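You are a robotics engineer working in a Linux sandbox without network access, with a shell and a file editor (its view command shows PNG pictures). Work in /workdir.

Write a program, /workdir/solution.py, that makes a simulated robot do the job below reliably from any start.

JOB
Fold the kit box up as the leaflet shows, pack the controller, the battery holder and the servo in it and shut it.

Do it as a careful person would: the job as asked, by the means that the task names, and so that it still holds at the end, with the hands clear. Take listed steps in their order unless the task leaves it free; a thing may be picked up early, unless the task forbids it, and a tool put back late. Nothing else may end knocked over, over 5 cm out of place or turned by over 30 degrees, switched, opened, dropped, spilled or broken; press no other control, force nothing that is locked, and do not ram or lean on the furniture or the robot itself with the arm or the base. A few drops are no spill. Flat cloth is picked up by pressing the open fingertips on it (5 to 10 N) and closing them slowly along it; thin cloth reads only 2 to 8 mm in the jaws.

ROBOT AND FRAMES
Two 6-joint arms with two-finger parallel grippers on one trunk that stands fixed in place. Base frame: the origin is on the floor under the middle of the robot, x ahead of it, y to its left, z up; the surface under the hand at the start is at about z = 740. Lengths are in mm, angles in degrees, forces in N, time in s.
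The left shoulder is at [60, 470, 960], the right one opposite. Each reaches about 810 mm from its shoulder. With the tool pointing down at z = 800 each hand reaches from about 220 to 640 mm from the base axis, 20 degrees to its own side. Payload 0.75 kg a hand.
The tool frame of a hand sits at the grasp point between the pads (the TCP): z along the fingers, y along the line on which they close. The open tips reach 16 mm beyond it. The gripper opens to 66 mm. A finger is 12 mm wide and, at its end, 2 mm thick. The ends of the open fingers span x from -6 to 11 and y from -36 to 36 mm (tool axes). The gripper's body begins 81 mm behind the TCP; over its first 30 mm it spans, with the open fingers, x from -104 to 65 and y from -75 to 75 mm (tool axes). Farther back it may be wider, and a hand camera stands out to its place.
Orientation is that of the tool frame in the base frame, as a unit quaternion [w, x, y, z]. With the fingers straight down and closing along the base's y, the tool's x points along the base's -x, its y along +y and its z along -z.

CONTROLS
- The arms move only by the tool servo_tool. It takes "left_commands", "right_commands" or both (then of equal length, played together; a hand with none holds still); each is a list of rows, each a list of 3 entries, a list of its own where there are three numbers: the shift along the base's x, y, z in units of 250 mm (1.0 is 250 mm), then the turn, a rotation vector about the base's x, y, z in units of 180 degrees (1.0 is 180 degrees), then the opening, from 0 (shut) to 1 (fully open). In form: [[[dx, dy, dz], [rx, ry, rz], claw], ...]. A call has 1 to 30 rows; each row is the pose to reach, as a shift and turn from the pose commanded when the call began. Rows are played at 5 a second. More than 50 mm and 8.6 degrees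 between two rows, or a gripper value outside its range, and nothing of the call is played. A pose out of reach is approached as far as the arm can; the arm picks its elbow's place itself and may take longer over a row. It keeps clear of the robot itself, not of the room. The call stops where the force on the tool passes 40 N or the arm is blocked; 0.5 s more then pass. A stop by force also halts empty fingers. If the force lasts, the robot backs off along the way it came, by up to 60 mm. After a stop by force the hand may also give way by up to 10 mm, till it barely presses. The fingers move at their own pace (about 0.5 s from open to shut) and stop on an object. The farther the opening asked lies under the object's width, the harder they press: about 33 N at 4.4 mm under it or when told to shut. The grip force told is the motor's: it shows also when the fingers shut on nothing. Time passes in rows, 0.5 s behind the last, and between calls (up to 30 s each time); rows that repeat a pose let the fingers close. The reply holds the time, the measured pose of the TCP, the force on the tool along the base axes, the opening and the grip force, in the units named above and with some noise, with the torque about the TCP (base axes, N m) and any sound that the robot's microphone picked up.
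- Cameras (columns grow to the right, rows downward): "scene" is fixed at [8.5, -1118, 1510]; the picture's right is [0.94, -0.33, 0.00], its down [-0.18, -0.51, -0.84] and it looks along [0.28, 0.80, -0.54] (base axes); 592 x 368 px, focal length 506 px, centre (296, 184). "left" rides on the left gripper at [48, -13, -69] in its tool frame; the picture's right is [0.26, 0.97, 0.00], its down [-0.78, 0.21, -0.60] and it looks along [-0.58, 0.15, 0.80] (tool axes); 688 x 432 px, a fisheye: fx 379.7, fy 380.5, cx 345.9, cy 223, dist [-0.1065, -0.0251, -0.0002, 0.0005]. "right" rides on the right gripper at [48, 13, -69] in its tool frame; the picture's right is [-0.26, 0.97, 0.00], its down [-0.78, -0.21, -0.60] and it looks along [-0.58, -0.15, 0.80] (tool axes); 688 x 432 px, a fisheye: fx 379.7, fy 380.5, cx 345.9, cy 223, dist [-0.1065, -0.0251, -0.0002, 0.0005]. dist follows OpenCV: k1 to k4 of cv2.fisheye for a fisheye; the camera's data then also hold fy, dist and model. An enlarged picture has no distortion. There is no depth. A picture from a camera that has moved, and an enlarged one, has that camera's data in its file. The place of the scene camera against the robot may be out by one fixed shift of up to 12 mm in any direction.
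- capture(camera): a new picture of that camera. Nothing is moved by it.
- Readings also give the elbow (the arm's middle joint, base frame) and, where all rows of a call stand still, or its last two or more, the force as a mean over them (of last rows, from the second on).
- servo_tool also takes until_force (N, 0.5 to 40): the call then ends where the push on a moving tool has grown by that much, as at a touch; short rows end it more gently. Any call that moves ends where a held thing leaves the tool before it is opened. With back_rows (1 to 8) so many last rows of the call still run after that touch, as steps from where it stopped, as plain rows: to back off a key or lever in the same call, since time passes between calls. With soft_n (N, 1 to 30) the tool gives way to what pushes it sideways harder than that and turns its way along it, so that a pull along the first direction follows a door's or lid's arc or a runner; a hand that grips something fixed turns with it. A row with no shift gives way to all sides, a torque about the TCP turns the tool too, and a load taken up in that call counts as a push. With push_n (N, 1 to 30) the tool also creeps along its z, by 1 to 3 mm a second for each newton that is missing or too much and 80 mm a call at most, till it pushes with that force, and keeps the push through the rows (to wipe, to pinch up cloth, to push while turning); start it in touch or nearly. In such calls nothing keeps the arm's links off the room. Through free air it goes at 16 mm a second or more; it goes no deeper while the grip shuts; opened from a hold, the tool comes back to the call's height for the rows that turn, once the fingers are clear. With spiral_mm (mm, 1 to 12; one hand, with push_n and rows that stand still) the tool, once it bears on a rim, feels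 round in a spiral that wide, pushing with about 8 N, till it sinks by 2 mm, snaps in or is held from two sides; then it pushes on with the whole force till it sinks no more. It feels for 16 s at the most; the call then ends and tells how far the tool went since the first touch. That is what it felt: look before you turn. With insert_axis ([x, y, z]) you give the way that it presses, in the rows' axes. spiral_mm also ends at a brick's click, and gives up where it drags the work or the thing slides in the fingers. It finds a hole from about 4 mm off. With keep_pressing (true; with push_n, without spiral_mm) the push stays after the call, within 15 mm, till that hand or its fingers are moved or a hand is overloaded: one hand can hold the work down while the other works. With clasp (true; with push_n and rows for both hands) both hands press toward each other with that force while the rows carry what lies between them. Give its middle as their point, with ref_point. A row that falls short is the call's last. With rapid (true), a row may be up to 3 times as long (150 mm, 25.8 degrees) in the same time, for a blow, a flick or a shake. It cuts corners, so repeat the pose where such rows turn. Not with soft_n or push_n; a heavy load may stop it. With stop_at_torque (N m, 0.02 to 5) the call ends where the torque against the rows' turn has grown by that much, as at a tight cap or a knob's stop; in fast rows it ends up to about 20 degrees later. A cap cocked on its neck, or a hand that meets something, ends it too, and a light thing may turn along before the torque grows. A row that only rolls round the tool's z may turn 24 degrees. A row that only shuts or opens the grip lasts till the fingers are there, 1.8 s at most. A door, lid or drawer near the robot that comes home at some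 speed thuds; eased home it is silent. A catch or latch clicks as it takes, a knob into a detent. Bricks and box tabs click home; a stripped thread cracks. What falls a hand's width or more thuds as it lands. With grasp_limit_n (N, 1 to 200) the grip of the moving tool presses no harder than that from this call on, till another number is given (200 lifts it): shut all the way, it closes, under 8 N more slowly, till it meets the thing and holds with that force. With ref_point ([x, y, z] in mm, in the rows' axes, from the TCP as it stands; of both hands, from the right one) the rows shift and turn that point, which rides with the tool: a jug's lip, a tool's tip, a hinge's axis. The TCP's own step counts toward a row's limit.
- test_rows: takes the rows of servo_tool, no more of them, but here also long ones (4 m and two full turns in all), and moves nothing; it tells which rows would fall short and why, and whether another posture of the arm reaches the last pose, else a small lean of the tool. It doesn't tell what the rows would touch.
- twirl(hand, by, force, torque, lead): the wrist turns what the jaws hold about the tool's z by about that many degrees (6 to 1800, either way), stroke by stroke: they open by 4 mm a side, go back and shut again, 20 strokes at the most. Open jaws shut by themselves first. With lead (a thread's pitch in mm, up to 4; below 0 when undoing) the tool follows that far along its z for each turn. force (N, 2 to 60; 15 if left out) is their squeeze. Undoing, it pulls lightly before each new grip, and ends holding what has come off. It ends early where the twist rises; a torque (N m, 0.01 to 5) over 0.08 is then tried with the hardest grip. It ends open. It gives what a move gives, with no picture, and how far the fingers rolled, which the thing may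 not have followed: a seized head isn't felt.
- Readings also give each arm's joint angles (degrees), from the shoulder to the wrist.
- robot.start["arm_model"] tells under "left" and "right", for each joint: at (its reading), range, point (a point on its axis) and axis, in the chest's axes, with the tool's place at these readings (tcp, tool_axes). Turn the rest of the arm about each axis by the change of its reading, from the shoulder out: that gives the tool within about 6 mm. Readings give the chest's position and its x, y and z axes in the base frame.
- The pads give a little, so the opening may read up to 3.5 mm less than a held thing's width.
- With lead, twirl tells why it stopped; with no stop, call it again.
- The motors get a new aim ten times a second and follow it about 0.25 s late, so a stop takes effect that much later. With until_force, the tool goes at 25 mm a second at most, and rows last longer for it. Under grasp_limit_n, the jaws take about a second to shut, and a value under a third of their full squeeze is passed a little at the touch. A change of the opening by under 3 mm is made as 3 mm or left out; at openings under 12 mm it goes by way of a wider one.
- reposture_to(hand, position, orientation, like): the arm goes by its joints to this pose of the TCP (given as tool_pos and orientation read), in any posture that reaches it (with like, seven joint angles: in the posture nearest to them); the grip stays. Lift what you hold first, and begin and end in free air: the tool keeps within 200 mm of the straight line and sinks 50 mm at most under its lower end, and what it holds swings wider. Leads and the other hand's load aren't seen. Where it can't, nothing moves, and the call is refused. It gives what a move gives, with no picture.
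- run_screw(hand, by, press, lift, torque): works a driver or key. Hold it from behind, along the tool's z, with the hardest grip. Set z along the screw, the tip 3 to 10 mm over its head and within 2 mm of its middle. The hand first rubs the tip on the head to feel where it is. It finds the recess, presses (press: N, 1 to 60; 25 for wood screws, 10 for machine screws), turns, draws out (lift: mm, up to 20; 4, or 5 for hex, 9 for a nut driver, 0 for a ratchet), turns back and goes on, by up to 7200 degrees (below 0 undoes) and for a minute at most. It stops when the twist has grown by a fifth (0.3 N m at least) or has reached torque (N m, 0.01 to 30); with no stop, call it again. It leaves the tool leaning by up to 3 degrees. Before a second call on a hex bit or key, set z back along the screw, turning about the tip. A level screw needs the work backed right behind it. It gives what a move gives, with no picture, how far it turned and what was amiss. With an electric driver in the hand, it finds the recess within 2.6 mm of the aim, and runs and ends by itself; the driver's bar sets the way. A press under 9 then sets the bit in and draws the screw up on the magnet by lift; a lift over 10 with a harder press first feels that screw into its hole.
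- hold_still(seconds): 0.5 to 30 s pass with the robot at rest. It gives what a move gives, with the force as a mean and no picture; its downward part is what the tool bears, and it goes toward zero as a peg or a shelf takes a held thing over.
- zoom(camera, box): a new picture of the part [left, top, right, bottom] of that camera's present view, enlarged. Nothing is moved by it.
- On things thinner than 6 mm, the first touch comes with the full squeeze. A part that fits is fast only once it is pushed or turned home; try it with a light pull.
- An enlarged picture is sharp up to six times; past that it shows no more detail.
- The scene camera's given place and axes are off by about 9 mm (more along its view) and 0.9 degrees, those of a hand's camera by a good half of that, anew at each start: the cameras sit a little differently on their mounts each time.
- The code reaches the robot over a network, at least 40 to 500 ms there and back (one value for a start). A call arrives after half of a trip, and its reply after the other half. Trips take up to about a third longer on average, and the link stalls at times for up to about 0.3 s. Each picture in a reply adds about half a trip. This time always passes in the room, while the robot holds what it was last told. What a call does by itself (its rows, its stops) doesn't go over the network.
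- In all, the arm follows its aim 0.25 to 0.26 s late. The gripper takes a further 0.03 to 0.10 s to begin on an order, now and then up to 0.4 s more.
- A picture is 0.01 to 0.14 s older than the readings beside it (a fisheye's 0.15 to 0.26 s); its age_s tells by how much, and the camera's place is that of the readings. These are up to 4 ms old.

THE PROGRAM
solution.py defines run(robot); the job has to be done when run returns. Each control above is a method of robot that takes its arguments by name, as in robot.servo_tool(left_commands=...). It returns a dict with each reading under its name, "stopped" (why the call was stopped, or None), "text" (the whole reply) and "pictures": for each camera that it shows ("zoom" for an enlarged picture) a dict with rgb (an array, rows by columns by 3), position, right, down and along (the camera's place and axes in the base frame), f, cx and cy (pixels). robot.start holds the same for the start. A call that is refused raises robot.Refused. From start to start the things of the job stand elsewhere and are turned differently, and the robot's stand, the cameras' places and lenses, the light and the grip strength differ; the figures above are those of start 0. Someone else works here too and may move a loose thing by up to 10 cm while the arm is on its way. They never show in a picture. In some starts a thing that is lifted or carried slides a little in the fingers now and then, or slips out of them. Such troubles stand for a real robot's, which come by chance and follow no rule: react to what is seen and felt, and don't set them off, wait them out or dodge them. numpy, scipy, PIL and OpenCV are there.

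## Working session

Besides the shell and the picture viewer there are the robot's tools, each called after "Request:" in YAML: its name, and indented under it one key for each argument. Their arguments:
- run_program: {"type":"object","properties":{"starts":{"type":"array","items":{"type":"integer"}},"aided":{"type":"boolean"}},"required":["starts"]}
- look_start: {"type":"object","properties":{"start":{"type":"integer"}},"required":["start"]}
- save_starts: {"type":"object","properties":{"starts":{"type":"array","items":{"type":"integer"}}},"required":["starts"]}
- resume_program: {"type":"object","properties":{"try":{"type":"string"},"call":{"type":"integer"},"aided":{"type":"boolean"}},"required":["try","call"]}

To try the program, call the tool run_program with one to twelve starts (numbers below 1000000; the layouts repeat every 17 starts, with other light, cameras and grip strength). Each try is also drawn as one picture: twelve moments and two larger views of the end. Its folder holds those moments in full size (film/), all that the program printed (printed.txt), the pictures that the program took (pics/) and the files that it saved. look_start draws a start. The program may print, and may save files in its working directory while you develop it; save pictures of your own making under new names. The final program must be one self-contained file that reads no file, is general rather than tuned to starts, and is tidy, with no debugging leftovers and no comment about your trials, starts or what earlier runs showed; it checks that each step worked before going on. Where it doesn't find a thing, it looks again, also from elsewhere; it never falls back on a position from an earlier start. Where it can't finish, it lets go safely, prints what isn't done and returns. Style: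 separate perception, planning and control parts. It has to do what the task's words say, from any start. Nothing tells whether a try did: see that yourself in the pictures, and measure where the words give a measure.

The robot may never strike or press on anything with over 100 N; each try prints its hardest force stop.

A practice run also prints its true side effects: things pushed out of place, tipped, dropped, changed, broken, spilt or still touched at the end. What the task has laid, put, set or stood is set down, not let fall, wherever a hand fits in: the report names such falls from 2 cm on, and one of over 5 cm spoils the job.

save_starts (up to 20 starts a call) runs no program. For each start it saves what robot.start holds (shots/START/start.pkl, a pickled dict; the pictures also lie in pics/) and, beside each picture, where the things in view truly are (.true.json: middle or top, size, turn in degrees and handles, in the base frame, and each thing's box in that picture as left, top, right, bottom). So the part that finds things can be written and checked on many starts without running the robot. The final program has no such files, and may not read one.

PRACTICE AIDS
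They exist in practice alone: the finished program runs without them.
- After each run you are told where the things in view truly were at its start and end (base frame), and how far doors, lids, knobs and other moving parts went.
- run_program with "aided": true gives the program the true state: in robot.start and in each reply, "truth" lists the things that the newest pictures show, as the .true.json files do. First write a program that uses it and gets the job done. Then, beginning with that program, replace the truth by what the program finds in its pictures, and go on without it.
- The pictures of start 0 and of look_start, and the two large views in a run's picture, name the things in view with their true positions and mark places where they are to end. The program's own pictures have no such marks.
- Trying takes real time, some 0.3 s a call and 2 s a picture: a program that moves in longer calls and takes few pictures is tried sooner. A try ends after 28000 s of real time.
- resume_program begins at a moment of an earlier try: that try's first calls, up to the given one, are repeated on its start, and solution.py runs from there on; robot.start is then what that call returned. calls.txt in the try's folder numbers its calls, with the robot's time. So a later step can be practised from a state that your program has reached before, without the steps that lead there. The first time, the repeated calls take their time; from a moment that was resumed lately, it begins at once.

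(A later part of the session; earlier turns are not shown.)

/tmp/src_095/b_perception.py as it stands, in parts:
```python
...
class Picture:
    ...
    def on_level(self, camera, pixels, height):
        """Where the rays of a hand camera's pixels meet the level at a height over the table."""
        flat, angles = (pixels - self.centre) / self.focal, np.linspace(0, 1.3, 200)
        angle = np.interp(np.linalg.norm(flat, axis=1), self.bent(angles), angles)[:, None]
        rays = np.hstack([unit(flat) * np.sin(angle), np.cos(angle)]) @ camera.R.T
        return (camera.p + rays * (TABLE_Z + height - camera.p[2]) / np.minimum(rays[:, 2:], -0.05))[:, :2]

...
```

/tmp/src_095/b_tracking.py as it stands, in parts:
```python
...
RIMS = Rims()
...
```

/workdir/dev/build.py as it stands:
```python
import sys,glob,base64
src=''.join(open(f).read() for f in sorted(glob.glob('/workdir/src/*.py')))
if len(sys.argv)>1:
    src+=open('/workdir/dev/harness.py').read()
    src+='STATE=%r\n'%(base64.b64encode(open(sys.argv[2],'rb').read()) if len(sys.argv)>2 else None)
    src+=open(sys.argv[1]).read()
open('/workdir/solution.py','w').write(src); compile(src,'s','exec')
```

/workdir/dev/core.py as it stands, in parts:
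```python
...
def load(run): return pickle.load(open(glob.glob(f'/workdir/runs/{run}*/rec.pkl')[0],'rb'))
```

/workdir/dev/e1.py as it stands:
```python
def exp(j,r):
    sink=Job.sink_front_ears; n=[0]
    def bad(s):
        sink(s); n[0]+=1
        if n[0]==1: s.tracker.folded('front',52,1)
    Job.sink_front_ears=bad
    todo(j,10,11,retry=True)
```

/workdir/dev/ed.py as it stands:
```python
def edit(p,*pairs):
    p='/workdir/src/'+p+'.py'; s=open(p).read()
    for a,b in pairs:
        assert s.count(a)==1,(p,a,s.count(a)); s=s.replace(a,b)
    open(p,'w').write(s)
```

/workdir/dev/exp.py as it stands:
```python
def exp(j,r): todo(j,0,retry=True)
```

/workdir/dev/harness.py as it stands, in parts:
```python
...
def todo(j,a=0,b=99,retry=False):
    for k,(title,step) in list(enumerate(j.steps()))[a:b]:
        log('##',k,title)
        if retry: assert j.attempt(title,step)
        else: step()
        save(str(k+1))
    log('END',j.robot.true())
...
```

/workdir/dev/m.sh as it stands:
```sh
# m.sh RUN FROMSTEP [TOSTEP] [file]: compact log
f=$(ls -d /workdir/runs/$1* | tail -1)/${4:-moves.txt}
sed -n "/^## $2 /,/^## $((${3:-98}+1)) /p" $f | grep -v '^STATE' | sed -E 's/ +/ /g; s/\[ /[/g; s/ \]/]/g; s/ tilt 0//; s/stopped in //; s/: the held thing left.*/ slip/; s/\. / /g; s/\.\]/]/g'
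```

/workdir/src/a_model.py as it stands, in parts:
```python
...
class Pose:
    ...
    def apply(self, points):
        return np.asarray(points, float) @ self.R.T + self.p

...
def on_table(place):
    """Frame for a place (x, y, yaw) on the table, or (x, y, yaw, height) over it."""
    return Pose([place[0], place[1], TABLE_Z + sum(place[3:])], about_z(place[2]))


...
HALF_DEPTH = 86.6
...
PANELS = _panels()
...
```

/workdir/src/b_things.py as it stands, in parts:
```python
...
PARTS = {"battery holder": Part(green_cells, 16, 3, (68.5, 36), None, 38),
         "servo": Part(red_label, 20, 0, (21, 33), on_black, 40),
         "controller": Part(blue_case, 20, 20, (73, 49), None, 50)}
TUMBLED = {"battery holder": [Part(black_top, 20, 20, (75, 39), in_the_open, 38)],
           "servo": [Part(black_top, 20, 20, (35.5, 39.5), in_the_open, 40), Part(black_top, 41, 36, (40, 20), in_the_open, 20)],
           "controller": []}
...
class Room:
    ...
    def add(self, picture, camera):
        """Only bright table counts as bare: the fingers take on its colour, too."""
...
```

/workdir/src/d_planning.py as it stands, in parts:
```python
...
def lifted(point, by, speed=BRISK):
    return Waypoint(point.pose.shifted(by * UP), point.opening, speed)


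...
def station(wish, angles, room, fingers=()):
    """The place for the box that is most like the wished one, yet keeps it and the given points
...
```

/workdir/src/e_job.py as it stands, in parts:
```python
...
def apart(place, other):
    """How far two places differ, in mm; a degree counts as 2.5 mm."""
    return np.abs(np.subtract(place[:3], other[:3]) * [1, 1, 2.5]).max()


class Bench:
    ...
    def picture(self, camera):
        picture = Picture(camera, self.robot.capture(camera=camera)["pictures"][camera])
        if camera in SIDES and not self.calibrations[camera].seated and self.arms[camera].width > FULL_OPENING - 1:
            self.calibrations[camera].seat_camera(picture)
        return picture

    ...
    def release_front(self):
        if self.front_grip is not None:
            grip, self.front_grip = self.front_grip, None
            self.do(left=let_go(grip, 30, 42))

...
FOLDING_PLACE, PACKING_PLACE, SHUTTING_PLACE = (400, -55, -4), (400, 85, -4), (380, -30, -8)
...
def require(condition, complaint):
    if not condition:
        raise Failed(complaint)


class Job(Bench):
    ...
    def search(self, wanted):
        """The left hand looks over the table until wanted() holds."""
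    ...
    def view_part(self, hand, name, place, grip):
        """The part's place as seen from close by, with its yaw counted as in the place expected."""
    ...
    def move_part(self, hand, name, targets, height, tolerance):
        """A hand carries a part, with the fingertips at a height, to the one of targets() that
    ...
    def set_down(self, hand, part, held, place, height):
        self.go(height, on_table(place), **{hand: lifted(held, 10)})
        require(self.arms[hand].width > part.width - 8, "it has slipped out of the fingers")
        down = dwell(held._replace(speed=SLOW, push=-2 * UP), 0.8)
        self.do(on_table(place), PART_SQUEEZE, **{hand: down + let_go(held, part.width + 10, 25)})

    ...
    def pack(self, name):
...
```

```bash
cd /workdir/dev && python3 - <<'E'
from ed import edit
edit('b_tracking',
('''        self.moved_by = np''','''        crease, away = (np.array([getattr(panel, field) for panel in PANELS.values()])[self.panel] for field in ("crease", "outward"))
        self.off_hinge = ((self.points - crease) * away).sum(1) > 3
        self.moved_by = np'''),
('np.bincount(panel, on_edge - 0.4) > 1.5','np.bincount(panel, (on_edge - 0.4) * (on_edge | RIMS.off_hinge[index])) > 1.5'))
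E
grep -n '"floor"' ../src/a_model.py | head -3; R=$(ls ../runs | grep -E '^(101|097)_' | grep -v 097_start302); python3 ev.py /tmp/e1.pkl $R; python3 evd.py /tmp/e0.pkl /tmp/e1.pkl | cut -c1-170
```

```text
259:        "floor": _panel(None, (0, HALF_DEPTH), (0, -1), _both_halves([(91.5, -86.6), (91.5, 86.6)])),
260:        "front": _panel("floor", (0, HALF_DEPTH), (0, 1), _both_halves([(92.5, 86.6), (92.5, 137.6)])),
264:        "back": _panel("floor", (0, -HALF_DEPTH), (0, -1), _both_halves([(91, -137.6), (91, -86.6)])),
794 looks; fails 9 support pct [0.62 0.72 0.81 0.87] angles seen 383 of 504 err pct [0.84 1.95 2.41 8.87]
tart308 101 l NO 32 0.62 [-1, 6, 0]  -> NO 32 0.62 [-1, 6, 0] 
tart308 159 l NO 30 0.56 [-2, 9, 1]  -> NO 30 0.56 [-2, 9, 1] 
tart317 112 r NO 29 1.00 [-1, 0, 0] fbe? -> NO 29 1.00 [-1, 0, 0] fbe?
tart401 55 r ok 183 0.96 [-6, -3, -1] nfe+7 nbe-0 -> ok 183 0.96 [-6, -3, -1] nfe+7 nbe-0
tart401 111 l NO 33 0.57 [-5, -1, 0]  -> NO 33 0.57 [-5, -1, 0] 
tart401 169 l NO 31 0.61 [-2, 1, 0]  -> NO 31 0.61 [-2, 1, 0] 
tart402 87 r ok 172 0.91 [-1, -3, 0] nfe+3 nbe-0 -> ok 172 0.91 [-1, -3, 0] nfe+3 nbe-0
tart402 199 l NO 33 0.69 [1, 1, 0]  -> NO 33 0.69 [1, 1, 0] 
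tart404 139 r NO 32 0.65 [4, 4, 0] fbe? -> NO 32 0.65 [4, 4, 0] fbe?
tart405 138 r ok 151 0.86 [-2, 3, 1] nw-5 -> ok 151 0.86 [-2, 3, 1] nw-5
tart409 56 r ok 116 0.84 [-1, 3, 0] ns+1 nfe? nbe? -> ok 116 0.84 [-1, 4, 0] ns+1 nfe? nbe+9
tart410 109 l NO 28 0.51 [-3, 6, 1]  -> NO 28 0.51 [-3, 6, 1] 
tart410 192 l NO 24 0.48 [-5, 10, 0]  -> NO 24 0.48 [-5, 10, 0] 
tart411 58 r ok 174 0.98 [4, 9, 1] nfe+5 nbe-0 -> ok 174 0.98 [4, 9, 1] nfe+5 nbe-0
tart411 76 l ok 115 0.87 [8, 11, 1] ffe+3 -> ok 115 0.87 [8, 11, 1] ffe+3
```

```bash
cd /workdir/dev && python3 - <<'E'
import pickle
b=pickle.load(open('/tmp/e1.pkl','rb')); print([(n,b['101_start404',n]['ang']) for n in (86,88,90,92,94)])
from ed import edit
edit('e_job',
('''    def pack(self, name):
        def targets():''','''    def pack(self, name):
        """The tray is brought near the part, but leaves room for the fingers round it."""
        def targets():'''),
('''        place = station(PACKING_PLACE, self.tracker.angles, self.room)
''','''        self.search(lambda: name in self.parts)
        x, y, yaw = PACKING_PLACE
        if self.parts[name][1] > self.tracker.place[1] + HALF_DEPTH:
            y = np.clip(self.parts[name][1] - 175, y - 70, y)
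        place = station((x, y, yaw), self.tracker.angles, self.room)
'''),
('''        self.search(lambda: name in self.parts)
        self.move_part("left", name, targets, 72, 12)''','''        self.move_part("left", name, targets, 72, 12)'''))
E
cd ..; grep "STATE 17" runs/101_start410/log.txt; echo "def exp(j,r): todo(j,17,retry=True)" > dev/e1.py; python3 dev/build.py dev/e1.py runs/101_start410/state_17.pkl
```

```text
[(86, {'near front ear': np.float64(-0.2987983933712428)}), (88, {'near front ear': np.float64(-1.0722666463052377)}), (90, {'near front ear': None}), (92, {'near front ear': None}), (94, {'near front ear': None})]
STATE 17 call 156 t 391.9
```

Request:
resume_program:
  try: "101_start410"
  call: 156
  aided: true

```text
start 410: the program ran to its end; ended at 484 s after 51 calls; force stops 0; side effects: none; picture: runs/102_start410/film.png
truly, at the start (base frame, mm): kit box middle [347.0, 2.0, 741.0], turned 149.0 degrees; controller middle [461.0, 247.0, 750.0], turned -81.0 degrees; kit box inside top [346.0, 1.0, 743.0], turned 149.0 degrees; battery holder middle [335.0, 374.0, 750.0], turned 77.0 degrees; servo middle [294.0, 249.0, 750.0], turned -82.0 degrees; kit box right side middle [247.0, 63.0, 741.0], turned to 0.0 degrees (shut 90.0, open 0.0); kit box right back ear middle [189.0, -32.0, 741.0], turned to 0.0 degrees (shut 90.0, open 0.0); kit box back wall middle [288.0, -94.0, 741.0], turned to -0.0 degrees (shut 90.0, open 0.0); kit box right front ear middle [306.0, 159.0, 741.0], turned to -0.0 degrees (shut 90.0, open 0.0); kit box front wall middle [405.0, 98.0, 741.0], turned to -0.0 degrees (shut 90.0, open 0.0); kit box wall top middle [420.0, 123.0, 741.0], turned to -0.0 degrees (shut 90.0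, open 0.0); kit box left side middle [447.0, -59.0, 741.0], turned to 0.0 degrees (shut 90.0, open 0.0); kit box inner wall middle [435.0, 147.0, 741.0], turned to -0.0 degrees (shut 90.0, open 0.0); kit box left back ear middle [388.0, -154.0, 741.0], turned to 0.0 degrees (shut 90.0, open 0.0); kit box lid middle [232.0, -185.0, 741.0], turned to 0.0 degrees (shut 90.0, open 0.0); kit box right lid wing middle [139.0, -132.0, 741.0], turned to 0.0 degrees (shut 90.0, open 0.0)
truly, at the end (base frame, mm): kit box wall top middle [392.0, 47.0, 793.0], turned to 89.8 degrees (shut 90.0, open 0.0); kit box lid flap middle [391.0, 39.0, 774.0], turned to 88.1 degrees (shut 90.0, open 0.0); kit box front wall middle [393.0, 50.0, 767.0], turned to 89.4 degrees (shut 90.0, open 0.0); kit box lid middle [380.0, -43.0, 794.0], turned to 91.4 degrees (shut 90.0, open 0.0); kit box right lid wing middle [295.0, -27.0, 774.0], turned to 92.4 degrees (shut 90.0, open 0.0); kit box right side middle [290.0, -23.0, 767.0], turned to 89.9 degrees (shut 90.0, open 0.0); kit box left side middle [471.0, -48.0, 767.0], turned to 91.4 degrees (shut 90.0, open 0.0); kit box back wall middle [368.0, -123.0, 767.0], turned to 87.5 degrees (shut 90.0, open 0.0); leaflet middle [685.0, -46.0, 873.0], turned -86.0 degrees
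truly, parts that move: kit box right side turns from 90 (shut) to 0 (open) degrees: 0 at the start, 0 to 153.2 on the way, 89.9 at the end; kit box right back ear turns from 90 (shut) to 0 (open) degrees: 0 at the start, -53 to 155.9 on the way, 90.8 at the end; kit box back wall turns from 90 (shut) to 0 (open) degrees: -0 at the start, -0.6 to 87.5 on the way, 87.5 at the end; kit box right front ear turns from 90 (shut) to 0 (open) degrees: -0 at the start, -53.1 to 148.3 on the way, 89.6 at the end; kit box front wall turns from 90 (shut) to 0 (open) degrees: -0 at the start, -0.1 to 90.4 on the way, 89.4 at the end; kit box wall top turns from 90 (shut) to 0 (open) degrees: -0 at the start, -0 to 97.7 on the way, 89.8 at the end; kit box left side turns from 90 (shut) to 0 (open) degrees: 0 at the start, -0.1 to 158.1 on the way, 91.4 at the end; kit box inner wall turns from 90 (shut) to 0 (open) degrees: -0 at the start, -0 to 101.4 on the way, 89.4 at the end
Could not pack the servo: stopped in row 7 (left hand): the held thing left the tool; the commanded pose is now the measured one.
```

```bash
cd /workdir && sh dev/m.sh 102_ 17 17 | grep -v " r~\? \[" | cut -c1-100 | grep -E "scan|look|!!"
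```

```text
[158] look l ok 127 0.79 [401.4 84.5 -4.2] T406,76,-5 
[160] scan serv[281 254 10]/294,249,8
 !! 162 row 7 (left hand) slip
[167] look l ok 172 0.84 [401.1 83.9 -4.2] T406,76,-5 
[168] look r ok 148 0.82 [400.7 82.3 -4.2] T406,76,-5 
[174] scan batt[373 111 -5]/372,107,-5 serv[292 231 10]/306,228,9 cont[398 41 -4]/400,36,-5
[176] look l ok 121 0.81 [401.3 83.9 -4.1] T406,76,-5 
[178] scan serv[293 233 10]/306,228,9
[183] scan serv[448 111 -4]/458,102,-5
```

```bash
cd /workdir && grep "STATE 16" runs/101_start409/log.txt; cat > dev/e1.py <<'E'
def exp(j,r):
    j.release_front()
    B=j.tracker.box; p=B.apply([-30,125,0])
    j.move_part('left','battery holder',lambda:[(p[0],p[1],j.tracker.place[2])],44,25)
    todo(j,16,retry=True)
E
python3 dev/build.py dev/e1.py runs/101_start409/state_16.pkl
```

```text
STATE 16 call 154 t 373.3
```

Request:
resume_program:
  try: "101_start409"
  call: 154
  aided: true

```text
start 409: the program ran to its end; ended at 388 s after 9 calls; force stops 0; side effects: none; picture: runs/103_start409/film.png
truly, at the start (base frame, mm): kit box middle [337.0, -179.0, 741.0], turned 155.0 degrees; controller middle [532.0, 183.0, 750.0], turned 60.0 degrees; kit box inside top [336.0, -181.0, 743.0], turned 155.0 degrees; battery holder middle [333.0, 274.0, 750.0], turned -169.0 degrees; servo middle [388.0, 103.0, 750.0], turned 131.0 degrees; kit box left side middle [443.0, -229.0, 741.0], turned to 0.0 degrees (shut 90.0, open 0.0); kit box front wall middle [385.0, -77.0, 741.0], turned to -0.0 degrees (shut 90.0, open 0.0); kit box back wall middle [289.0, -281.0, 741.0], turned to -0.0 degrees (shut 90.0, open 0.0); kit box left front ear middle [491.0, -127.0, 741.0], turned to -0.0 degrees (shut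 90.0, open 0.0); kit box left back ear middle [395.0, -330.0, 741.0], turned to 0.0 degrees (shut 90.0, open 0.0); kit box wall top middle [397.0, -51.0, 741.0], turned to -0.0 degrees (shut 90.0, open 0.0); kit box right side middle [231.0, -129.0, 741.0], turned to 0.0 degrees (shut 90.0, open 0.0); kit box inner wall middle [409.0, -26.0, 741.0], turned to -0.0 degrees (shut 90.0, open 0.0); kit box right front ear middle [279.0, -27.0, 741.0], turned to -0.0 degrees (shut 90.0, open 0.0); kit box right back ear middle [183.0, -230.0, 741.0], turned to 0.0 degrees (shut 90.0, open 0.0); kit box lid middle [243.0, -377.0, 741.0], turned to -0.0 degrees (shut 90.0, open 0.0)
truly, at the end (base frame, mm): kit box middle [400.0, 79.0, 741.0], turned 177.0 degrees; controller middle [402.0, 40.0, 753.0], turned -4.0 degrees; kit box inside top [400.0, 77.0, 743.0], turned 177.0 degrees; battery holder middle [373.0, 214.0, 759.0], turned 177.0 degrees; servo middle [424.0, 253.0, 750.0], turned 131.0 degrees; kit box wall top middle [405.0, 162.0, 793.0], turned to 88.3 degrees (shut 90.0, open 0.0); kit box right front ear middle [343.0, 166.0, 767.0], turned to 89.6 degrees (shut 90.0, open 0.0); kit box front wall middle [405.0, 165.0, 767.0], turned to 89.4 degrees (shut 90.0, open 0.0); kit box inner wall middle [405.0, 158.0, 768.0], turned to 90.9 degrees (shut 90.0, open 0.0); kit box lid flap middle [382.0, -224.0, 767.0], turned to 80.8 degrees (shut 90.0, open 0.0); kit box right side middle [309.0, 84.0, 767.0], turned to 89.9 degrees (shut 90.0, open 0.0); kit box lid middle [387.0, -140.0, 745.0], turned to -1.9 degrees (shut 90.0, open 0.0); kit box right lid wing middle [301.0, -138.0, 765.0], turned to 92.8 degrees (shut 90.0, open 0.0); kit box left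 lid wing middle [473.0, -148.0, 765.0], turned to 92.6 degrees (shut 90.0, open 0.0); kit box left side middle [491.0, 73.0, 767.0], turned to 91.3 degrees (shut 90.0, open 0.0); kit box right back ear middle [332.0, -1.0, 767.0], turned to 89.5 degrees (shut 90.0, open 0.0)
truly, parts that move: kit box left side turns from 90 (shut) to 0 (open) degrees: 0 at the start, 0 to 158.4 on the way, 91.3 at the end; kit box front wall turns from 90 (shut) to 0 (open) degrees: -0 at the start, -0.1 to 90.5 on the way, 89.4 at the end; kit box back wall turns from 90 (shut) to 0 (open) degrees: -0 at the start, -0.6 to 29.7 on the way, 2.5 at the end; kit box left front ear turns from 90 (shut) to 0 (open) degrees: -0 at the start, -70.3 to 151.4 on the way, 89.6 at the end; kit box left back ear turns from 90 (shut) to 0 (open) degrees: 0 at the start, -65.5 to 155.4 on the way, 90.1 at the end; kit box wall top turns from 90 (shut) to 0 (open) degrees: -0 at the start, -0 to 97.1 on the way, 88.3 at the end; kit box right side turns from 90 (shut) to 0 (open) degrees: 0 at the start, 0 to 152.9 on the way, 89.9 at the end; kit box inner wall turns from 90 (shut) to 0 (open) degrees: -0 at the start, -0 to 103.4 on the way, 90.9 at the end
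```

```bash
cd /workdir && sed -E 's/ +/ /g' runs/103_*/moves.txt | grep -v " r~\? \[" | cut -c1-100 | grep -E "scan|look|!!|##|Error|Failed|Stopped" | head -24
```

```text
[156] scan batt[335 276 11]/333,274,11 serv[429 260 40]/423,253,41
[161] scan serv[430 261 41]/424,253,41
[163] scan serv[430 261 42]/424,253,41
move_part:1729 view_part:1698 Failed('it is not where it was')
```

```bash
cd /workdir/dev && python3 - <<'E'
from ed import edit
edit('e_job',
('''        try:
            self.set_down(hand, part, held, target, height)
        except Failed:
            self.dropped.add(name)
            if self.arms[hand].width > part.width - 4:
                self.set_down(hand, part, held, place, height)
            raise
        self.parts[name] = np.array(target[:3])
        if part is PARTS[name]:
            require(apart(self.view_part(hand, name, target, grip), target) < tolerance, "it lies askew")
''','''        try:
            self.set_down(hand, part, held, target, height)
            self.parts[name] = np.array(target[:3])
            lies = self.view_part(hand, name, target, grip) if part is PARTS[name] else target
        except Failed:
            self.dropped.add(name)
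            if abs(self.arms[hand].width - part.width) < 4.5:
                self.set_down(hand, part, held, place, height)
            raise
        require(apart(lies, target) < tolerance, "it lies askew")
'''))
E
cd ..; cat > dev/e1.py <<'E'
def exp(j,r):
    j.release_front()
    B=j.tracker.box; p=B.apply([-30,125,0])
    with suppress(Failed): j.move_part('left','battery holder',lambda:[(p[0],p[1],j.tracker.place[2])],44,25)
    todo(j,16,retry=True)
E
python3 dev/build.py dev/e1.py runs/101_start409/state_16.pkl
```

```text
(no output)
```

Request:
resume_program:
  try: "101_start409"
  call: 154
  aided: true

```text
start 409: the program ran to its end; ended at 687 s after 262 calls; force stops 0; side effects: none; picture: runs/104_start409/film.png
truly, at the start (base frame, mm): kit box middle [337.0, -179.0, 741.0], turned 155.0 degrees; controller middle [532.0, 183.0, 750.0], turned 60.0 degrees; kit box inside top [336.0, -181.0, 743.0], turned 155.0 degrees; battery holder middle [333.0, 274.0, 750.0], turned -169.0 degrees; servo middle [388.0, 103.0, 750.0], turned 131.0 degrees; kit box left side middle [443.0, -229.0, 741.0], turned to 0.0 degrees (shut 90.0, open 0.0); kit box front wall middle [385.0, -77.0, 741.0], turned to -0.0 degrees (shut 90.0, open 0.0); kit box back wall middle [289.0, -281.0, 741.0], turned to -0.0 degrees (shut 90.0, open 0.0); kit box left front ear middle [491.0, -127.0, 741.0], turned to -0.0 degrees (shut 90.0, open 0.0); kit box left back ear middle [395.0, -330.0, 741.0], turned to 0.0 degrees (shut 90.0, open 0.0); kit box wall top middle [397.0, -51.0, 741.0], turned to -0.0 degrees (shut 90.0, open 0.0); kit box right side middle [231.0, -129.0, 741.0], turned to 0.0 degrees (shut 90.0, open 0.0);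 kit box inner wall middle [409.0, -26.0, 741.0], turned to -0.0 degrees (shut 90.0, open 0.0); kit box right front ear middle [279.0, -27.0, 741.0], turned to -0.0 degrees (shut 90.0, open 0.0); kit box right back ear middle [183.0, -230.0, 741.0], turned to 0.0 degrees (shut 90.0, open 0.0); kit box lid middle [243.0, -377.0, 741.0], turned to -0.0 degrees (shut 90.0, open 0.0)
truly, at the end (base frame, mm): kit box middle [398.0, 37.0, 741.0], turned 176.0 degrees; controller middle [400.0, -2.0, 753.0], turned -3.0 degrees; kit box inside top [398.0, 35.0, 743.0], turned 176.0 degrees; battery holder middle [372.0, 216.0, 759.0], turned 179.0 degrees; servo middle [424.0, 253.0, 750.0], turned 131.0 degrees; kit box wall top middle [404.0, 120.0, 793.0], turned to 87.7 degrees (shut 90.0, open 0.0); kit box lid flap middle [378.0, -266.0, 768.0], turned to 80.7 degrees (shut 90.0, open 0.0); kit box right front ear middle [341.0, 124.0, 767.0], turned to 89.6 degrees (shut 90.0, open 0.0); kit box inner wall middle [403.0, 116.0, 768.0], turned to 91.5 degrees (shut 90.0, open 0.0); kit box front wall middle [404.0, 124.0, 767.0], turned to 89.4 degrees (shut 90.0, open 0.0); kit box right side middle [307.0, 43.0, 767.0], turned to 89.9 degrees (shut 90.0, open 0.0); kit box right lid wing middle [298.0, -179.0, 766.0], turned to 92.8 degrees (shut 90.0, open 0.0); kit box lid middle [384.0, -182.0, 746.0], turned to -1.9 degrees (shut 90.0, open 0.0); kit box left side middle [489.0, 31.0, 767.0], turned to 91.3 degrees (shut 90.0, open 0.0); kit box left lid wing middle [469.0, -190.0, 766.0], turned to 92.6 degrees (shut 90.0, open 0.0); kit box right back ear middle [330.0, -42.0, 767.0], turned to 89.4 degrees (shut 90.0, open 0.0)
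truly, parts that move: kit box left side turns from 90 (shut) to 0 (open) degrees: 0 at the start, 0 to 91.4 on the way, 91.3 at the end; kit box front wall turns from 90 (shut) to 0 (open) degrees: -0 at the start, -0 to 89.7 on the way, 89.4 at the end; kit box back wall turns from 90 (shut) to 0 (open) degrees: -0 at the start, -0 to 3.1 on the way, 3.1 at the end; kit box left front ear turns from 90 (shut) to 0 (open) degrees: -0 at the start, -0 to -0 on the way, -0 at the end; kit box left back ear turns from 90 (shut) to 0 (open) degrees: 0 at the start, 0 to 90.1 on the way, 90.1 at the end; kit box wall top turns from 90 (shut) to 0 (open) degrees: -0 at the start, -0 to 88.8 on the way, 87.7 at the end; kit box right side turns from 90 (shut) to 0 (open) degrees: 0 at the start, 0 to 90 on the way, 89.9 at the end; kit box inner wall turns from 90 (shut) to 0 (open) degrees: -0 at the start, -0 to 92 on the way, 91.5 at the end
Could not pack the battery holder: it is not where it was.
Could not pack the battery holder: it is not where it was.
Could not pack the battery holder: it is not where it was.
Could not pack the battery holder: it is not where it was.
Could not pack the battery holder: it is not where it was.
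Could not pack the battery holder: it is not where it was.
Could not pack the battery holder: it is not where it was.
Could not pack the battery holder: it is not where it was.
```

```bash
cd /workdir && sed -E 's/ +/ /g' runs/104_*/moves.txt | grep -v " r~\? \[" | cut -c1-100 | grep -E "scan|look|!!|##|Error|Failed|Stopped" | head -24
```

```text
[156] scan batt[335 276 11]/333,274,11 serv[429 261 40]/423,253,41
[161] scan serv[430 261 40]/424,253,41
[163] scan serv[430 261 41]/424,253,41
## 16 pack the battery holder
[165] scan serv[431 259 41]/424,253,41
[167] scan serv[429 262 41]/424,253,41 cont[390 52 88]/402,41,-4
[169] scan cont[404 40 -4]/402,41,-4
[171] scan serv[430 262 41]/424,253,41
[173] scan serv[432 260 41]/424,253,41 cont[405 42 -5]/402,41,-4
[175] scan cont[403 45 -4]/402,41,-4
[177] scan cont[399 45 -3]/402,41,-4
[179] scan cont[386 52 -89]/402,41,-4
[181] scan serv[428 262 41]/424,253,41 cont[402 40 -5]/402,41,-4
[183] scan cont[398 39 -4]/402,41,-4
[185] scan batt[369 214 -7]/373,214,-4 serv[430 261 41]/424,253,41 cont[401 42 -4]/402,41,-4
[187] look l ok 39 0.72 [400.3 85.3 -4.1] T400,78,-4 
[192] look l ok 124 0.91 [399.5 40.6 -3.9] T398,37,-4 
[194] scan serv[431 261 41]/424,253,41 cont[384 9 -88]/400,-2,-3
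[196] scan serv[430 261 41]/424,253,41
[198] look l ok 158 0.88 [399.4 41.2 -3.8] T398,37,-4 
[199] look r ok 174 0.82 [399.1 39.8 -3.9] T398,37,-4 
[201] scan serv[431 258 41]/424,253,41
[203] scan serv[429 262 41]/424,253,41 cont[387 10 89]/400,-2,-3
[205] scan cont[402 -5 -2]/400,-2,-3
```

```bash
cd /workdir; cd runs/104_start409; python3 ../../dev/mont.py 3 0.62 c161_left.jpg c163_left.jpg c165_left.jpg c167_left.jpg c185_left.jpg c194_left.jpg; cd ../..; sed -n '1,/^class Room/p' src/b_things.py; grep -n "^Part = " -A 22 src/a_model.py | cut -d- -f2-
```

```text
# ----------------------------------------------------------------------------------------
# Perception: the three parts, each found by a coloured mark, and the room on the table
# ----------------------------------------------------------------------------------------

def blue_case(rgb):
    return [(rgb[..., 2] > ratio * rgb[..., 0]) & (rgb[..., 2] > rgb[..., 0] + 18) for ratio in (1.25, 1.1)]


def green_cells(rgb):
    return [shrunk(grown(rgb[..., 1] > 1.2 * np.maximum(rgb[..., 0], rgb[..., 2]) + 8, 8), 8)]


def red_label(rgb):
    """Red with white print on it, at several levels: only a narrow dark rim parts it from the table."""
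    lit = np.where(rgb[..., 0] > 1.1 * rgb[..., 1], rgb[..., 0] - 0.4 * rgb[..., 1], 0)
    return [lit > level for level in (140, 120, 103, 88, 75, 63, 52)]


def black_top(rgb):
    """Only an upward face is plain black; the others take on the table's colour."""
    plain = rgb.max(-1) < 1.25 * rgb.min(-1) + 3
    return [grown(shrunk(plain & (rgb[..., 1] < level), 4), 4) for level in (55, 75, 115)]


def on_black(rgb, inside):
    """Whether a red mark has a rim that is black, or grey where the light glances off it."""
    light_and_tint = rgb @ np.float32([[1, 1], [0, -1], [0, 0]])
    rim = light_and_tint[grown(inside, 3) & ~grown(inside, 1)]
    return (rim < [0.8, 0.45] * np.median(light_and_tint[inside], axis=0)).all(1).mean() > 0.45


def in_the_open(rgb, inside):
    """Whether a mark has table or white card all round it, beyond its own shade."""
    reach = int(0.5 * inside.sum() ** 0.5)
    around = rgb[grown(inside, reach + 2) & ~grown(inside, reach)]
    return (is_table(around) | is_pale(around)).mean() > 0.7


Part = namedtuple("Part", "masks level depth size setting width")
PARTS = {"battery holder": Part(green_cells, 16, 3, (68.5, 36), None, 38),
         "servo": Part(red_label, 20, 0, (21, 33), on_black, 40),
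         "controller": Part(blue_case, 20, 20, (73, 49), None, 50)}
TUMBLED = {"battery holder": [Part(black_top, 20, 20, (75, 39), in_the_open, 38)],
           "servo": [Part(black_top, 20, 20, (35.5, 39.5), in_the_open, 40), Part(black_top, 41, 36, (40, 20), in_the_open, 20)],
           "controller": []}


def fit_mark(picture, camera, part, contour):
    """Misfit and place of a part, if the outline is its mark. A colour that runs down the part's
    sides to some depth widens the outline towards the camera."""
    outline = np.float32(picture.on_level(camera, contour[:, 0], part.level))
    centre, size, yaw = cv2.minAreaRect(outline)
    fits = []
    for sides, turned in ((size, yaw), (size[::-1], yaw + 90)):
        mark = on_table([*centre, turned, part.level])
        eye, excess = mark.local(camera.p), np.subtract(sides, part.size)
        widened = excess.clip(0, np.abs(eye[:2]) * part.depth / (abs(eye[2]) + part.depth))
        misfit = np.abs(excess - widened).max() / (2 + np.linalg.norm(eye) / 100)
        middle = mark.apply([*(-np.sign(eye[:2]) * widened / 2), 0])
        fits.append((misfit + (cv2.contourArea(outline) < 0.8 * np.prod(size)), (*middle[:2], wrap(turned, 180))))
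    return min(fits)


def find_part(picture, camera, part):
    """The part's place (x, y, yaw), if its whole mark shows. It is gripped across that yaw."""
    best, found = 1.0, None
    for mask in part.masks(picture.smooth):
        contours, nesting = cv2.findContours(np.uint8(mask), cv2.RETR_CCOMP, cv2.CHAIN_APPROX_NONE)
        outer = [contour for k, contour in enumerate(contours) if len(contour) >= 40 and nesting[0, k, 3] < 0]
        for contour in outer:
            misfit, place = fit_mark(picture, camera, part, contour)
            if misfit < best and (not part.setting or part.setting(picture.smooth, filled(contour, mask.shape))):
                best, found = misfit, np.array(place)
    return found


class Room:
```

View /tmp/a.png

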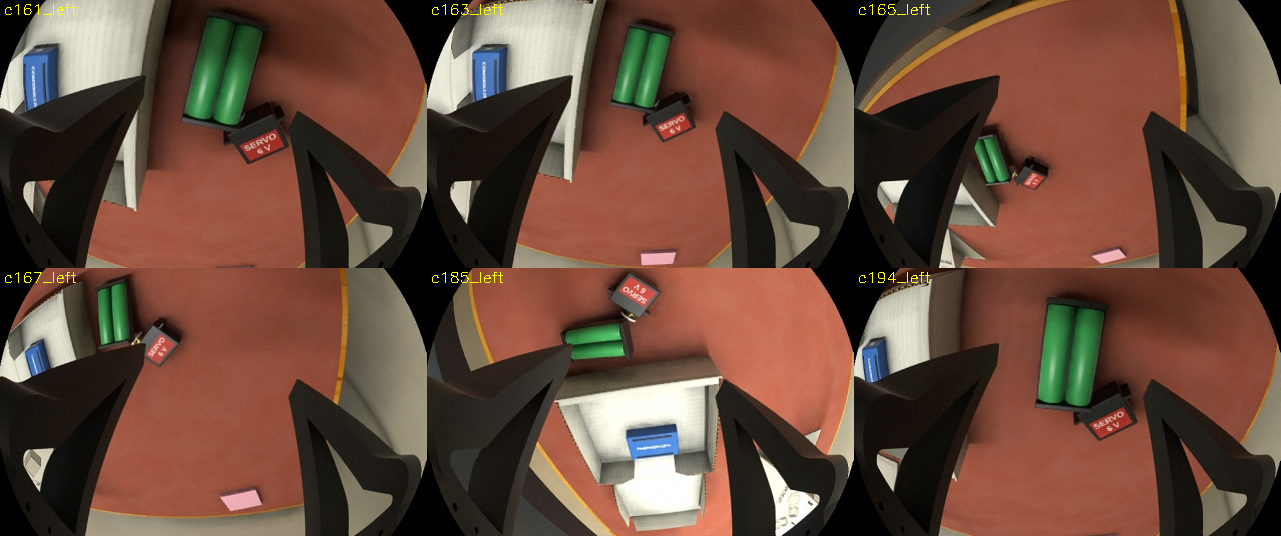

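```bash
cd /workdir/dev && python3 - <<'E'
from ed import edit
edit('b_things',
('''Part = namedtuple("Part", "masks level depth size setting width")''','''Part = namedtuple("Part", "masks level depth size setting width propped", defaults=[0])'''),
('''           "controller": []}

''','''           "controller": []}


def postures_of(name, dropped):
    """How a part may lie. One that has been dropped may have turned over or be propped up on something."""
    return TUMBLED[name] + [PARTS[name]._replace(propped=by) for by in (0, 9, 18)] if dropped else [PARTS[name]]

'''),
('''    outline = np.float32(picture.on_level(camera, contour[:, 0], part.level))''','''    level = part.level + part.propped
    outline = np.float32(picture.on_level(camera, contour[:, 0], level))'''),
('on_table([*centre, turned, part.level])','on_table([*centre, turned, level])'))
edit('d_planning',('6 - 0.4 * abs(roll)), R','6 - 0.4 * abs(roll) + part.propped), R'))
edit('e_job',
('''for part in TUMBLED[name] * (name in self.dropped) + [PARTS[name]]:''','''for part in postures_of(name, name in self.dropped):'''),
('part is self.postures[name]','part == self.postures[name]'),
('self.set_down(hand, part, held, target, height)','self.set_down(hand, part, lifted(held, -part.propped), target, height + part.propped)'),
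('lies = self.view_part(hand, name, target, grip) if part is PARTS[name] else target','lies = target if part in TUMBLED[name] else self.view_part(hand, name, target, grip)'))
E
cd ..; python3 dev/build.py dev/e1.py runs/101_start409/state_16.pkl
```

```text
(no output)
```

Request:
resume_program:
  try: "101_start409"
  call: 154
  aided: true

```text
start 409: the program ran to its end; ended at 515 s after 85 calls; force stops 0; side effects: none; picture: runs/105_start409/film.png
truly, at the start (base frame, mm): kit box middle [337.0, -179.0, 741.0], turned 155.0 degrees; controller middle [532.0, 183.0, 750.0], turned 60.0 degrees; kit box inside top [336.0, -181.0, 743.0], turned 155.0 degrees; battery holder middle [333.0, 274.0, 750.0], turned -169.0 degrees; servo middle [388.0, 103.0, 750.0], turned 131.0 degrees; kit box left side middle [443.0, -229.0, 741.0], turned to 0.0 degrees (shut 90.0, open 0.0); kit box front wall middle [385.0, -77.0, 741.0], turned to -0.0 degrees (shut 90.0, open 0.0); kit box back wall middle [289.0, -281.0, 741.0], turned to -0.0 degrees (shut 90.0, open 0.0); kit box left front ear middle [491.0, -127.0, 741.0], turned to -0.0 degrees (shut 90.0, open 0.0); kit box left back ear middle [395.0, -330.0, 741.0], turned to 0.0 degrees (shut 90.0, open 0.0); kit box wall top middle [397.0, -51.0, 741.0], turned to -0.0 degrees (shut 90.0, open 0.0); kit box right side middle [231.0, -129.0, 741.0], turned to 0.0 degrees (shut 90.0, open 0.0); kit box inner wall middle [409.0, -26.0, 741.0], turned to -0.0 degrees (shut 90.0, open 0.0); kit box right front ear middle [279.0, -27.0, 741.0], turned to -0.0 degrees (shut 90.0, open 0.0); kit box right back ear middle [183.0, -230.0, 741.0], turned to 0.0 degrees (shut 90.0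, open 0.0); kit box lid middle [243.0, -377.0, 741.0], turned to -0.0 degrees (shut 90.0, open 0.0)
truly, at the end (base frame, mm): kit box wall top middle [389.0, 51.0, 793.0], turned to 86.2 degrees (shut 90.0, open 0.0); kit box lid flap middle [388.0, 43.0, 774.0], turned to 88.1 degrees (shut 90.0, open 0.0); kit box inner wall middle [388.0, 47.0, 768.0], turned to 93.0 degrees (shut 90.0, open 0.0); kit box front wall middle [389.0, 54.0, 767.0], turned to 89.5 degrees (shut 90.0, open 0.0); kit box lid middle [378.0, -39.0, 794.0], turned to 91.5 degrees (shut 90.0, open 0.0); kit box right lid wing middle [293.0, -25.0, 774.0], turned to 92.8 degrees (shut 90.0, open 0.0); kit box right side middle [288.0, -21.0, 767.0], turned to 89.9 degrees (shut 90.0, open 0.0); kit box left side middle [469.0, -43.0, 767.0], turned to 91.3 degrees (shut 90.0, open 0.0); kit box back wall middle [368.0, -119.0, 767.0], turned to 87.5 degrees (shut 90.0, open 0.0); leaflet middle [680.0, -261.0, 873.0], turned -90.0 degrees
truly, parts that move: kit box left side turns from 90 (shut) to 0 (open) degrees: 0 at the start, 0 to 91.4 on the way, 91.3 at the end; kit box front wall turns from 90 (shut) to 0 (open) degrees: -0 at the start, -0 to 90.4 on the way, 89.5 at the end; kit box back wall turns from 90 (shut) to 0 (open) degrees: -0 at the start, -0 to 87.5 on the way, 87.5 at the end; kit box left front ear turns from 90 (shut) to 0 (open) degrees: -0 at the start, -0 to 89.9 on the way, 89.6 at the end; kit box left back ear turns from 90 (shut) to 0 (open) degrees: 0 at the start, 0 to 90.1 on the way, 90.1 at the end; kit box wall top turns from 90 (shut) to 0 (open) degrees: -0 at the start, -0 to 88.7 on the way, 86.2 at the end; kit box right side turns from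 90 (shut) to 0 (open) degrees: 0 at the start, 0 to 90 on the way, 89.9 at the end; kit box inner wall turns from 90 (shut) to 0 (open) degrees: -0 at the start, -0 to 94.3 on the way, 93 at the end
Could not pack the battery holder: stopped in row 12 (left hand): the held thing left the tool; the commanded pose is now the measured one.
```

```bash
cd /workdir && sed -E 's/ +/ /g' runs/105_*/moves.txt | grep -v " r~\? \[" | cut -c1-100 | grep -E "scan|look|!!|##|Error|Failed|Stopped" | head -18
```

```text
[156] scan batt[335 276 11]/333,274,11 serv[429 261 40]/423,253,41
[161] scan serv[430 261 41]/424,253,41
[163] scan serv[430 261 41]/424,253,41
## 16 pack the battery holder
[165] scan serv[430 260 41]/424,253,41
[167] scan batt[372 218 -9]/373,214,-4 serv[429 262 41]/424,253,41 cont[389 52 88]/402,41,-4
[169] look l ok 36 0.75 [400.3 85.4 -4.1] T400,78,-4 
[174] look l ok 125 0.91 [400.3 43. -3.8] T399,39,-4 
[176] scan batt[371 218 -3]/373,215,-2 serv[430 261 40]/424,253,41 cont[389 13 -87]/401,1,-4
[178] scan batt[371 218 -2]/373,215,-2 serv[430 261 41]/424,253,41 cont[402 0 -4]/401,1,-4
 !! 180 stopped in row 12 (left hand): the held thing left the tool; the commanded pose is now the m
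[185] look l ok 160 0.88 [400.2 43.5 -3.8] T399,39,-4 
[186] look r ok 186 0.85 [400. 42.1 -3.9] T399,39,-4 
[188] scan serv[430 259 40]/424,253,41
[190] scan batt[368 69 -3]/368,72,-5 serv[429 262 41]/424,253,41 cont[389 13 89]/401,1,-4
[192] look l ok 43 0.84 [400.1 42.8 -3.9] T399,39,-4 
[197] look l ok 122 0.92 [399. 83.7 -4.5] T398,80,-4 
[199] scan batt[374 118 -5]/367,114,-5 cont[402 45 -5]/399,42,-5
```

```bash
cd /workdir; python3 dev/build.py && python3 -m pyflakes solution.py 2>&1 | head; awk 'length>132' solution.py | wc -l; python3 dev/build.py dev/exp.py
```

```text
python3.13: No module named pyflakes
1
```

Request:
run_program:
  starts: [412,413,414,415,416,417,418,419,420,421,422,423]
  aided: true

```text
start 412: the program ran to its end; ended at 474 s after 199 calls; force stops 0; side effects: none; picture: runs/106_start412/film.png
truly, at the start (base frame, mm): kit box middle [364.0, -172.0, 741.0], turned -146.0 degrees; controller middle [549.0, 128.0, 750.0], turned 94.0 degrees; kit box inside top [365.0, -173.0, 743.0], turned -146.0 degrees; battery holder middle [304.0, 231.0, 750.0], turned -88.0 degrees; servo middle [428.0, 54.0, 750.0], turned -2.0 degrees; kit box front wall middle [301.0, -79.0, 741.0], turned to -0.0 degrees (shut 90.0, open 0.0); kit box right side middle [267.0, -237.0, 741.0], turned to 0.0 degrees (shut 90.0, open 0.0); kit box wall top middle [285.0, -55.0, 741.0], turned to -0.0 degrees (shut 90.0, open 0.0); kit box left front ear middle [398.0, -13.0, 741.0], turned to -0.0 degrees (shut 90.0, open 0.0); kit box right front ear middle [204.0, -144.0, 741.0], turned to -0.0 degrees (shut 90.0, open 0.0); kit box inner wall middle [269.0, -31.0, 741.0], turned to -0.0 degrees (shut 90.0, open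 0.0); kit box left side middle [461.0, -106.0, 741.0], turned to 0.0 degrees (shut 90.0, open 0.0); kit box back wall middle [427.0, -265.0, 741.0], turned to -0.0 degrees (shut 90.0, open 0.0); kit box right back ear middle [329.0, -330.0, 741.0], turned to 0.0 degrees (shut 90.0, open 0.0); kit box left back ear middle [523.0, -199.0, 741.0], turned to 0.0 degrees (shut 90.0, open 0.0); kit box lid middle [487.0, -353.0, 741.0], turned to 0.0 degrees (shut 90.0, open 0.0)
truly, at the end (base frame, mm): kit box wall top middle [388.0, 51.0, 793.0], turned to 89.8 degrees (shut 90.0, open 0.0); kit box lid flap middle [387.0, 43.0, 771.0], turned to 87.1 degrees (shut 90.0, open 0.0); kit box inner wall middle [388.0, 47.0, 767.0], turned to 89.4 degrees (shut 90.0, open 0.0); kit box front wall middle [389.0, 54.0, 767.0], turned to 89.4 degrees (shut 90.0, open 0.0); kit box lid middle [377.0, -39.0, 792.0], turned to 92.5 degrees (shut 90.0, open 0.0); kit box right lid wing middle [292.0, -25.0, 773.0], turned to 92.5 degrees (shut 90.0, open 0.0); kit box right side middle [287.0, -21.0, 767.0], turned to 90.0 degrees (shut 90.0, open 0.0); kit box left side middle [469.0, -43.0, 767.0], turned to 90.5 degrees (shut 90.0, open 0.0); kit box back wall middle [368.0, -119.0, 767.0], turned to 87.5 degrees (shut 90.0, open 0.0); leaflet middle [758.0, -208.0, 873.0], turned -88.0 degrees
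truly, parts that move: kit box front wall turns from 90 (shut) to 0 (open) degrees: -0 at the start, -0.1 to 90.5 on the way, 89.4 at the end; kit box right side turns from 90 (shut) to 0 (open) degrees: 0 at the start, 0 to 151.3 on the way, 90 at the end; kit box wall top turns from 90 (shut) to 0 (open) degrees: -0 at the start, -0 to 96.9 on the way, 89.8 at the end; kit box left front ear turns from 90 (shut) to 0 (open) degrees: -0 at the start, -67.3 to 146.4 on the way, 89.6 at the end; kit box right front ear turns from 90 (shut) to 0 (open) degrees: -0 at the start, -46.3 to 144.9 on the way, 89.6 at the end; kit box inner wall turns from 90 (shut) to 0 (open) degrees: -0 at the start, -0 to 100.9 on the way, 89.4 at the end; kit box left side turns from 90 (shut) to 0 (open) degrees: 0 at the start, 0 to 157.6 on the way, 90.5 at the end; kit box back wall turns from 90 (shut) to 0 (open) degrees: -0 at the start, -0 to 87.5 on the way, 87.5 at the end

start 413: the program ran to its end; ended at 517 s after 224 calls; force stops 0; side effects: none; picture: runs/106_start413/film.png
truly, at the start (base frame, mm): kit box middle [400.0, -238.0, 741.0], turned 151.0 degrees; controller middle [506.0, -9.0, 750.0], turned -158.0 degrees; kit box inside top [400.0, -239.0, 743.0], turned 151.0 degrees; battery holder middle [338.0, 175.0, 750.0], turned -144.0 degrees; servo middle [453.0, 95.0, 750.0], turned -124.0 degrees; kit box right side middle [298.0, -181.0, 741.0], turned to 0.0 degrees (shut 90.0, open 0.0); kit box front wall middle [454.0, -139.0, 741.0], turned to -0.0 degrees (shut 90.0, open 0.0); kit box right front ear middle [352.0, -83.0, 741.0], turned to -0.0 degrees (shut 90.0, open 0.0); kit box wall top middle [468.0, -114.0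, 741.0], turned to -0.0 degrees (shut 90.0, open 0.0); kit box back wall middle [347.0, -336.0, 741.0], turned to -0.0 degrees (shut 90.0, open 0.0); kit box inner wall middle [482.0, -89.0, 741.0], turned to -0.0 degrees (shut 90.0, open 0.0); kit box right back ear middle [244.0, -279.0, 741.0], turned to 0.0 degrees (shut 90.0, open 0.0); kit box left side middle [503.0, -294.0, 741.0], turned to 0.0 degrees (shut 90.0, open 0.0); kit box left front ear middle [557.0, -195.0, 741.0], turned to -0.0 degrees (shut 90.0, open 0.0); kit box left back ear middle [449.0, -392.0, 741.0], turned to 0.0 degrees (shut 90.0, open 0.0); kit box lid middle [295.0, -430.0, 741.0], turned to 0.0 degrees (shut 90.0, open 0.0)
truly, at the end (base frame, mm): kit box wall top middle [390.0, 54.0, 793.0], turned to 89.5 degrees (shut 90.0, open 0.0); kit box lid flap middle [389.0, 45.0, 770.0], turned to 87.0 degrees (shut 90.0, open 0.0); kit box inner wall middle [389.0, 50.0, 767.0], turned to 89.7 degrees (shut 90.0, open 0.0); kit box front wall middle [390.0, 57.0, 767.0], turned to 89.4 degrees (shut 90.0, open 0.0); kit box lid middle [378.0, -36.0, 792.0], turned to 92.8 degrees (shut 90.0, open 0.0); kit box right lid wing middle [293.0, -22.0, 772.0], turned to 92.6 degrees (shut 90.0, open 0.0); kit box right side middle [288.0, -17.0, 767.0], turned to 90.0 degrees (shut 90.0, open 0.0); kit box left side middle [469.0, -41.0, 767.0], turned to 91.4 degrees (shut 90.0, open 0.0); kit box back wall middle [367.0, -116.0, 767.0], turned to 87.6 degrees (shut 90.0, open 0.0); leaflet middle [750.0, -339.0, 873.0], turned -96.0 degrees
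truly, parts that move: kit box right side turns from 90 (shut) to 0 (open) degrees: 0 at the start, 0 to 153.7 on the way, 90 at the end; kit box front wall turns from 90 (shut) to 0 (open) degrees: -0 at the start, -0 to 90.5 on the way, 89.4 at the end; kit box right front ear turns from 90 (shut) to 0 (open) degrees: -0 at the start, -55 to 146.4 on the way, 89.6 at the end; kit box wall top turns from 90 (shut) to 0 (open) degrees: -0 at the start, -0 to 97.2 on the way, 89.5 at the end; kit box back wall turns from 90 (shut) to 0 (open) degrees: -0 at the start, -0.5 to 87.6 on the way, 87.6 at the end; kit box inner wall turns from 90 (shut) to 0 (open) degrees: -0 at the start, -0 to 100.5 on the way, 89.7 at the end; kit box right back ear turns from 90 (shut) to 0 (open) degrees: 0 at the start, -55 to 157.1 on the way, 91.3 at the end; kit box left side turns from 90 (shut) to 0 (open) degrees: 0 at the start, -0.2 to 158.7 on the way, 91.4 at the end
Could not get the servo out of the way: the left hand has shut on 0 mm, not on 40 mm.

start 414: the program ran to its end; ended at 440 s after 189 calls; force stops 0; side effects: none; picture: runs/106_start414/film.png
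truly, at the start (base frame, mm): kit box middle [341.0, -151.0, 741.0], turned 161.0 degrees; controller middle [565.0, 149.0, 750.0], turned 47.0 degrees; kit box inside top [340.0, -153.0, 743.0], turned 161.0 degrees; battery holder middle [375.0, 138.0, 750.0], turned 76.0 degrees; servo middle [282.0, 304.0, 750.0], turned 141.0 degrees; kit box inner wall middle [396.0, 9.0, 741.0], turned to -0.0 degrees (shut 90.0, open 0.0); kit box right side middle [230.0, -113.0, 741.0], turned to 0.0 degrees (shut 90.0, open 0.0); kit box right front ear middle [267.0, -7.0, 741.0], turned to -0.0 degrees (shut 90.0, open 0.0); kit box wall top middle [387.0, -18.0, 741.0], turned to -0.0 degrees (shut 90.0, open 0.0); kit box front wall middle [377.0, -45.0, 741.0], turned to -0.0 degrees (shut 90.0, open 0.0); kit box right back ear middle [193.0, -219.0, 741.0], turned to 0.0 degrees (shut 90.0, open 0.0); kit box back wall middle [304.0, -257.0, 741.0], turned to -0.0 degrees (shut 90.0, open 0.0); kit box left side middle [451.0, -190.0, 741.0], turned to 0.0 degrees (shut 90.0, open 0.0); kit box left front ear middle [488.0, -83.0, 741.0], turned to -0.0 degrees (shut 90.0, open 0.0); kit box left back ear middle [415.0, -295.0, 741.0], turned to 0.0 degrees (shut 90.0, open 0.0); kit box right lid wing middle [167.0, -327.0, 741.0], turned to 0.0 degrees (shut 90.0, open 0.0)
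truly, at the end (base frame, mm): kit box wall top middle [390.0, 51.0, 793.0], turned to 88.0 degrees (shut 90.0, open 0.0); kit box lid flap middle [390.0, 43.0, 771.0], turned to 87.0 degrees (shut 90.0, open 0.0); kit box inner wall middle [390.0, 48.0, 768.0], turned to 91.2 degrees (shut 90.0, open 0.0); kit box front wall middle [391.0, 55.0, 767.0], turned to 89.4 degrees (shut 90.0, open 0.0); kit box lid middle [381.0, -39.0, 792.0], turned to 92.7 degrees (shut 90.0, open 0.0); kit box right lid wing middle [295.0, -26.0, 772.0], turned to 92.4 degrees (shut 90.0, open 0.0); kit box right side middle [290.0, -22.0, 767.0], turned to 89.4 degrees (shut 90.0, open 0.0); kit box left side middle [472.0, -41.0, 767.0], turned to 91.2 degrees (shut 90.0, open 0.0); kit box back wall middle [372.0, -119.0, 767.0], turned to 87.6 degrees (shut 90.0, open 0.0); leaflet middle [651.0, -173.0, 873.0], turned -87.0 degrees
truly, parts that move: kit box inner wall turns from 90 (shut) to 0 (open) degrees: -0 at the start, -0 to 110.1 on the way, 91.2 at the end; kit box right side turns from 90 (shut) to 0 (open) degrees: 0 at the start, 0 to 149.3 on the way, 89.4 at the end; kit box right front ear turns from 90 (shut) to 0 (open) degrees: -0 at the start, -38.4 to 150.5 on the way, 89.6 at the end; kit box wall top turns from 90 (shut) to 0 (open) degrees: -0 at the start, -0 to 97.7 on the way, 88 at the end; kit box front wall turns from 90 (shut) to 0 (open) degrees: -0 at the start, -0.1 to 90.5 on the way, 89.4 at the end; kit box right back ear turns from 90 (shut) to 0 (open) degrees: 0 at the start, -38.3 to 154.8 on the way, 90 at the end; kit box back wall turns from 90 (shut) to 0 (open) degrees: -0 at the start, -0.7 to 87.6 on the way, 87.6 at the end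; kit box left side turns from 90 (shut) to 0 (open) degrees: 0 at the start, 0 to 158.7 on the way, 91.2 at the end

start 415: the program ran to its end; ended at 457 s after 199 calls; force stops 0; side effects: none; picture: runs/106_start415/film.png
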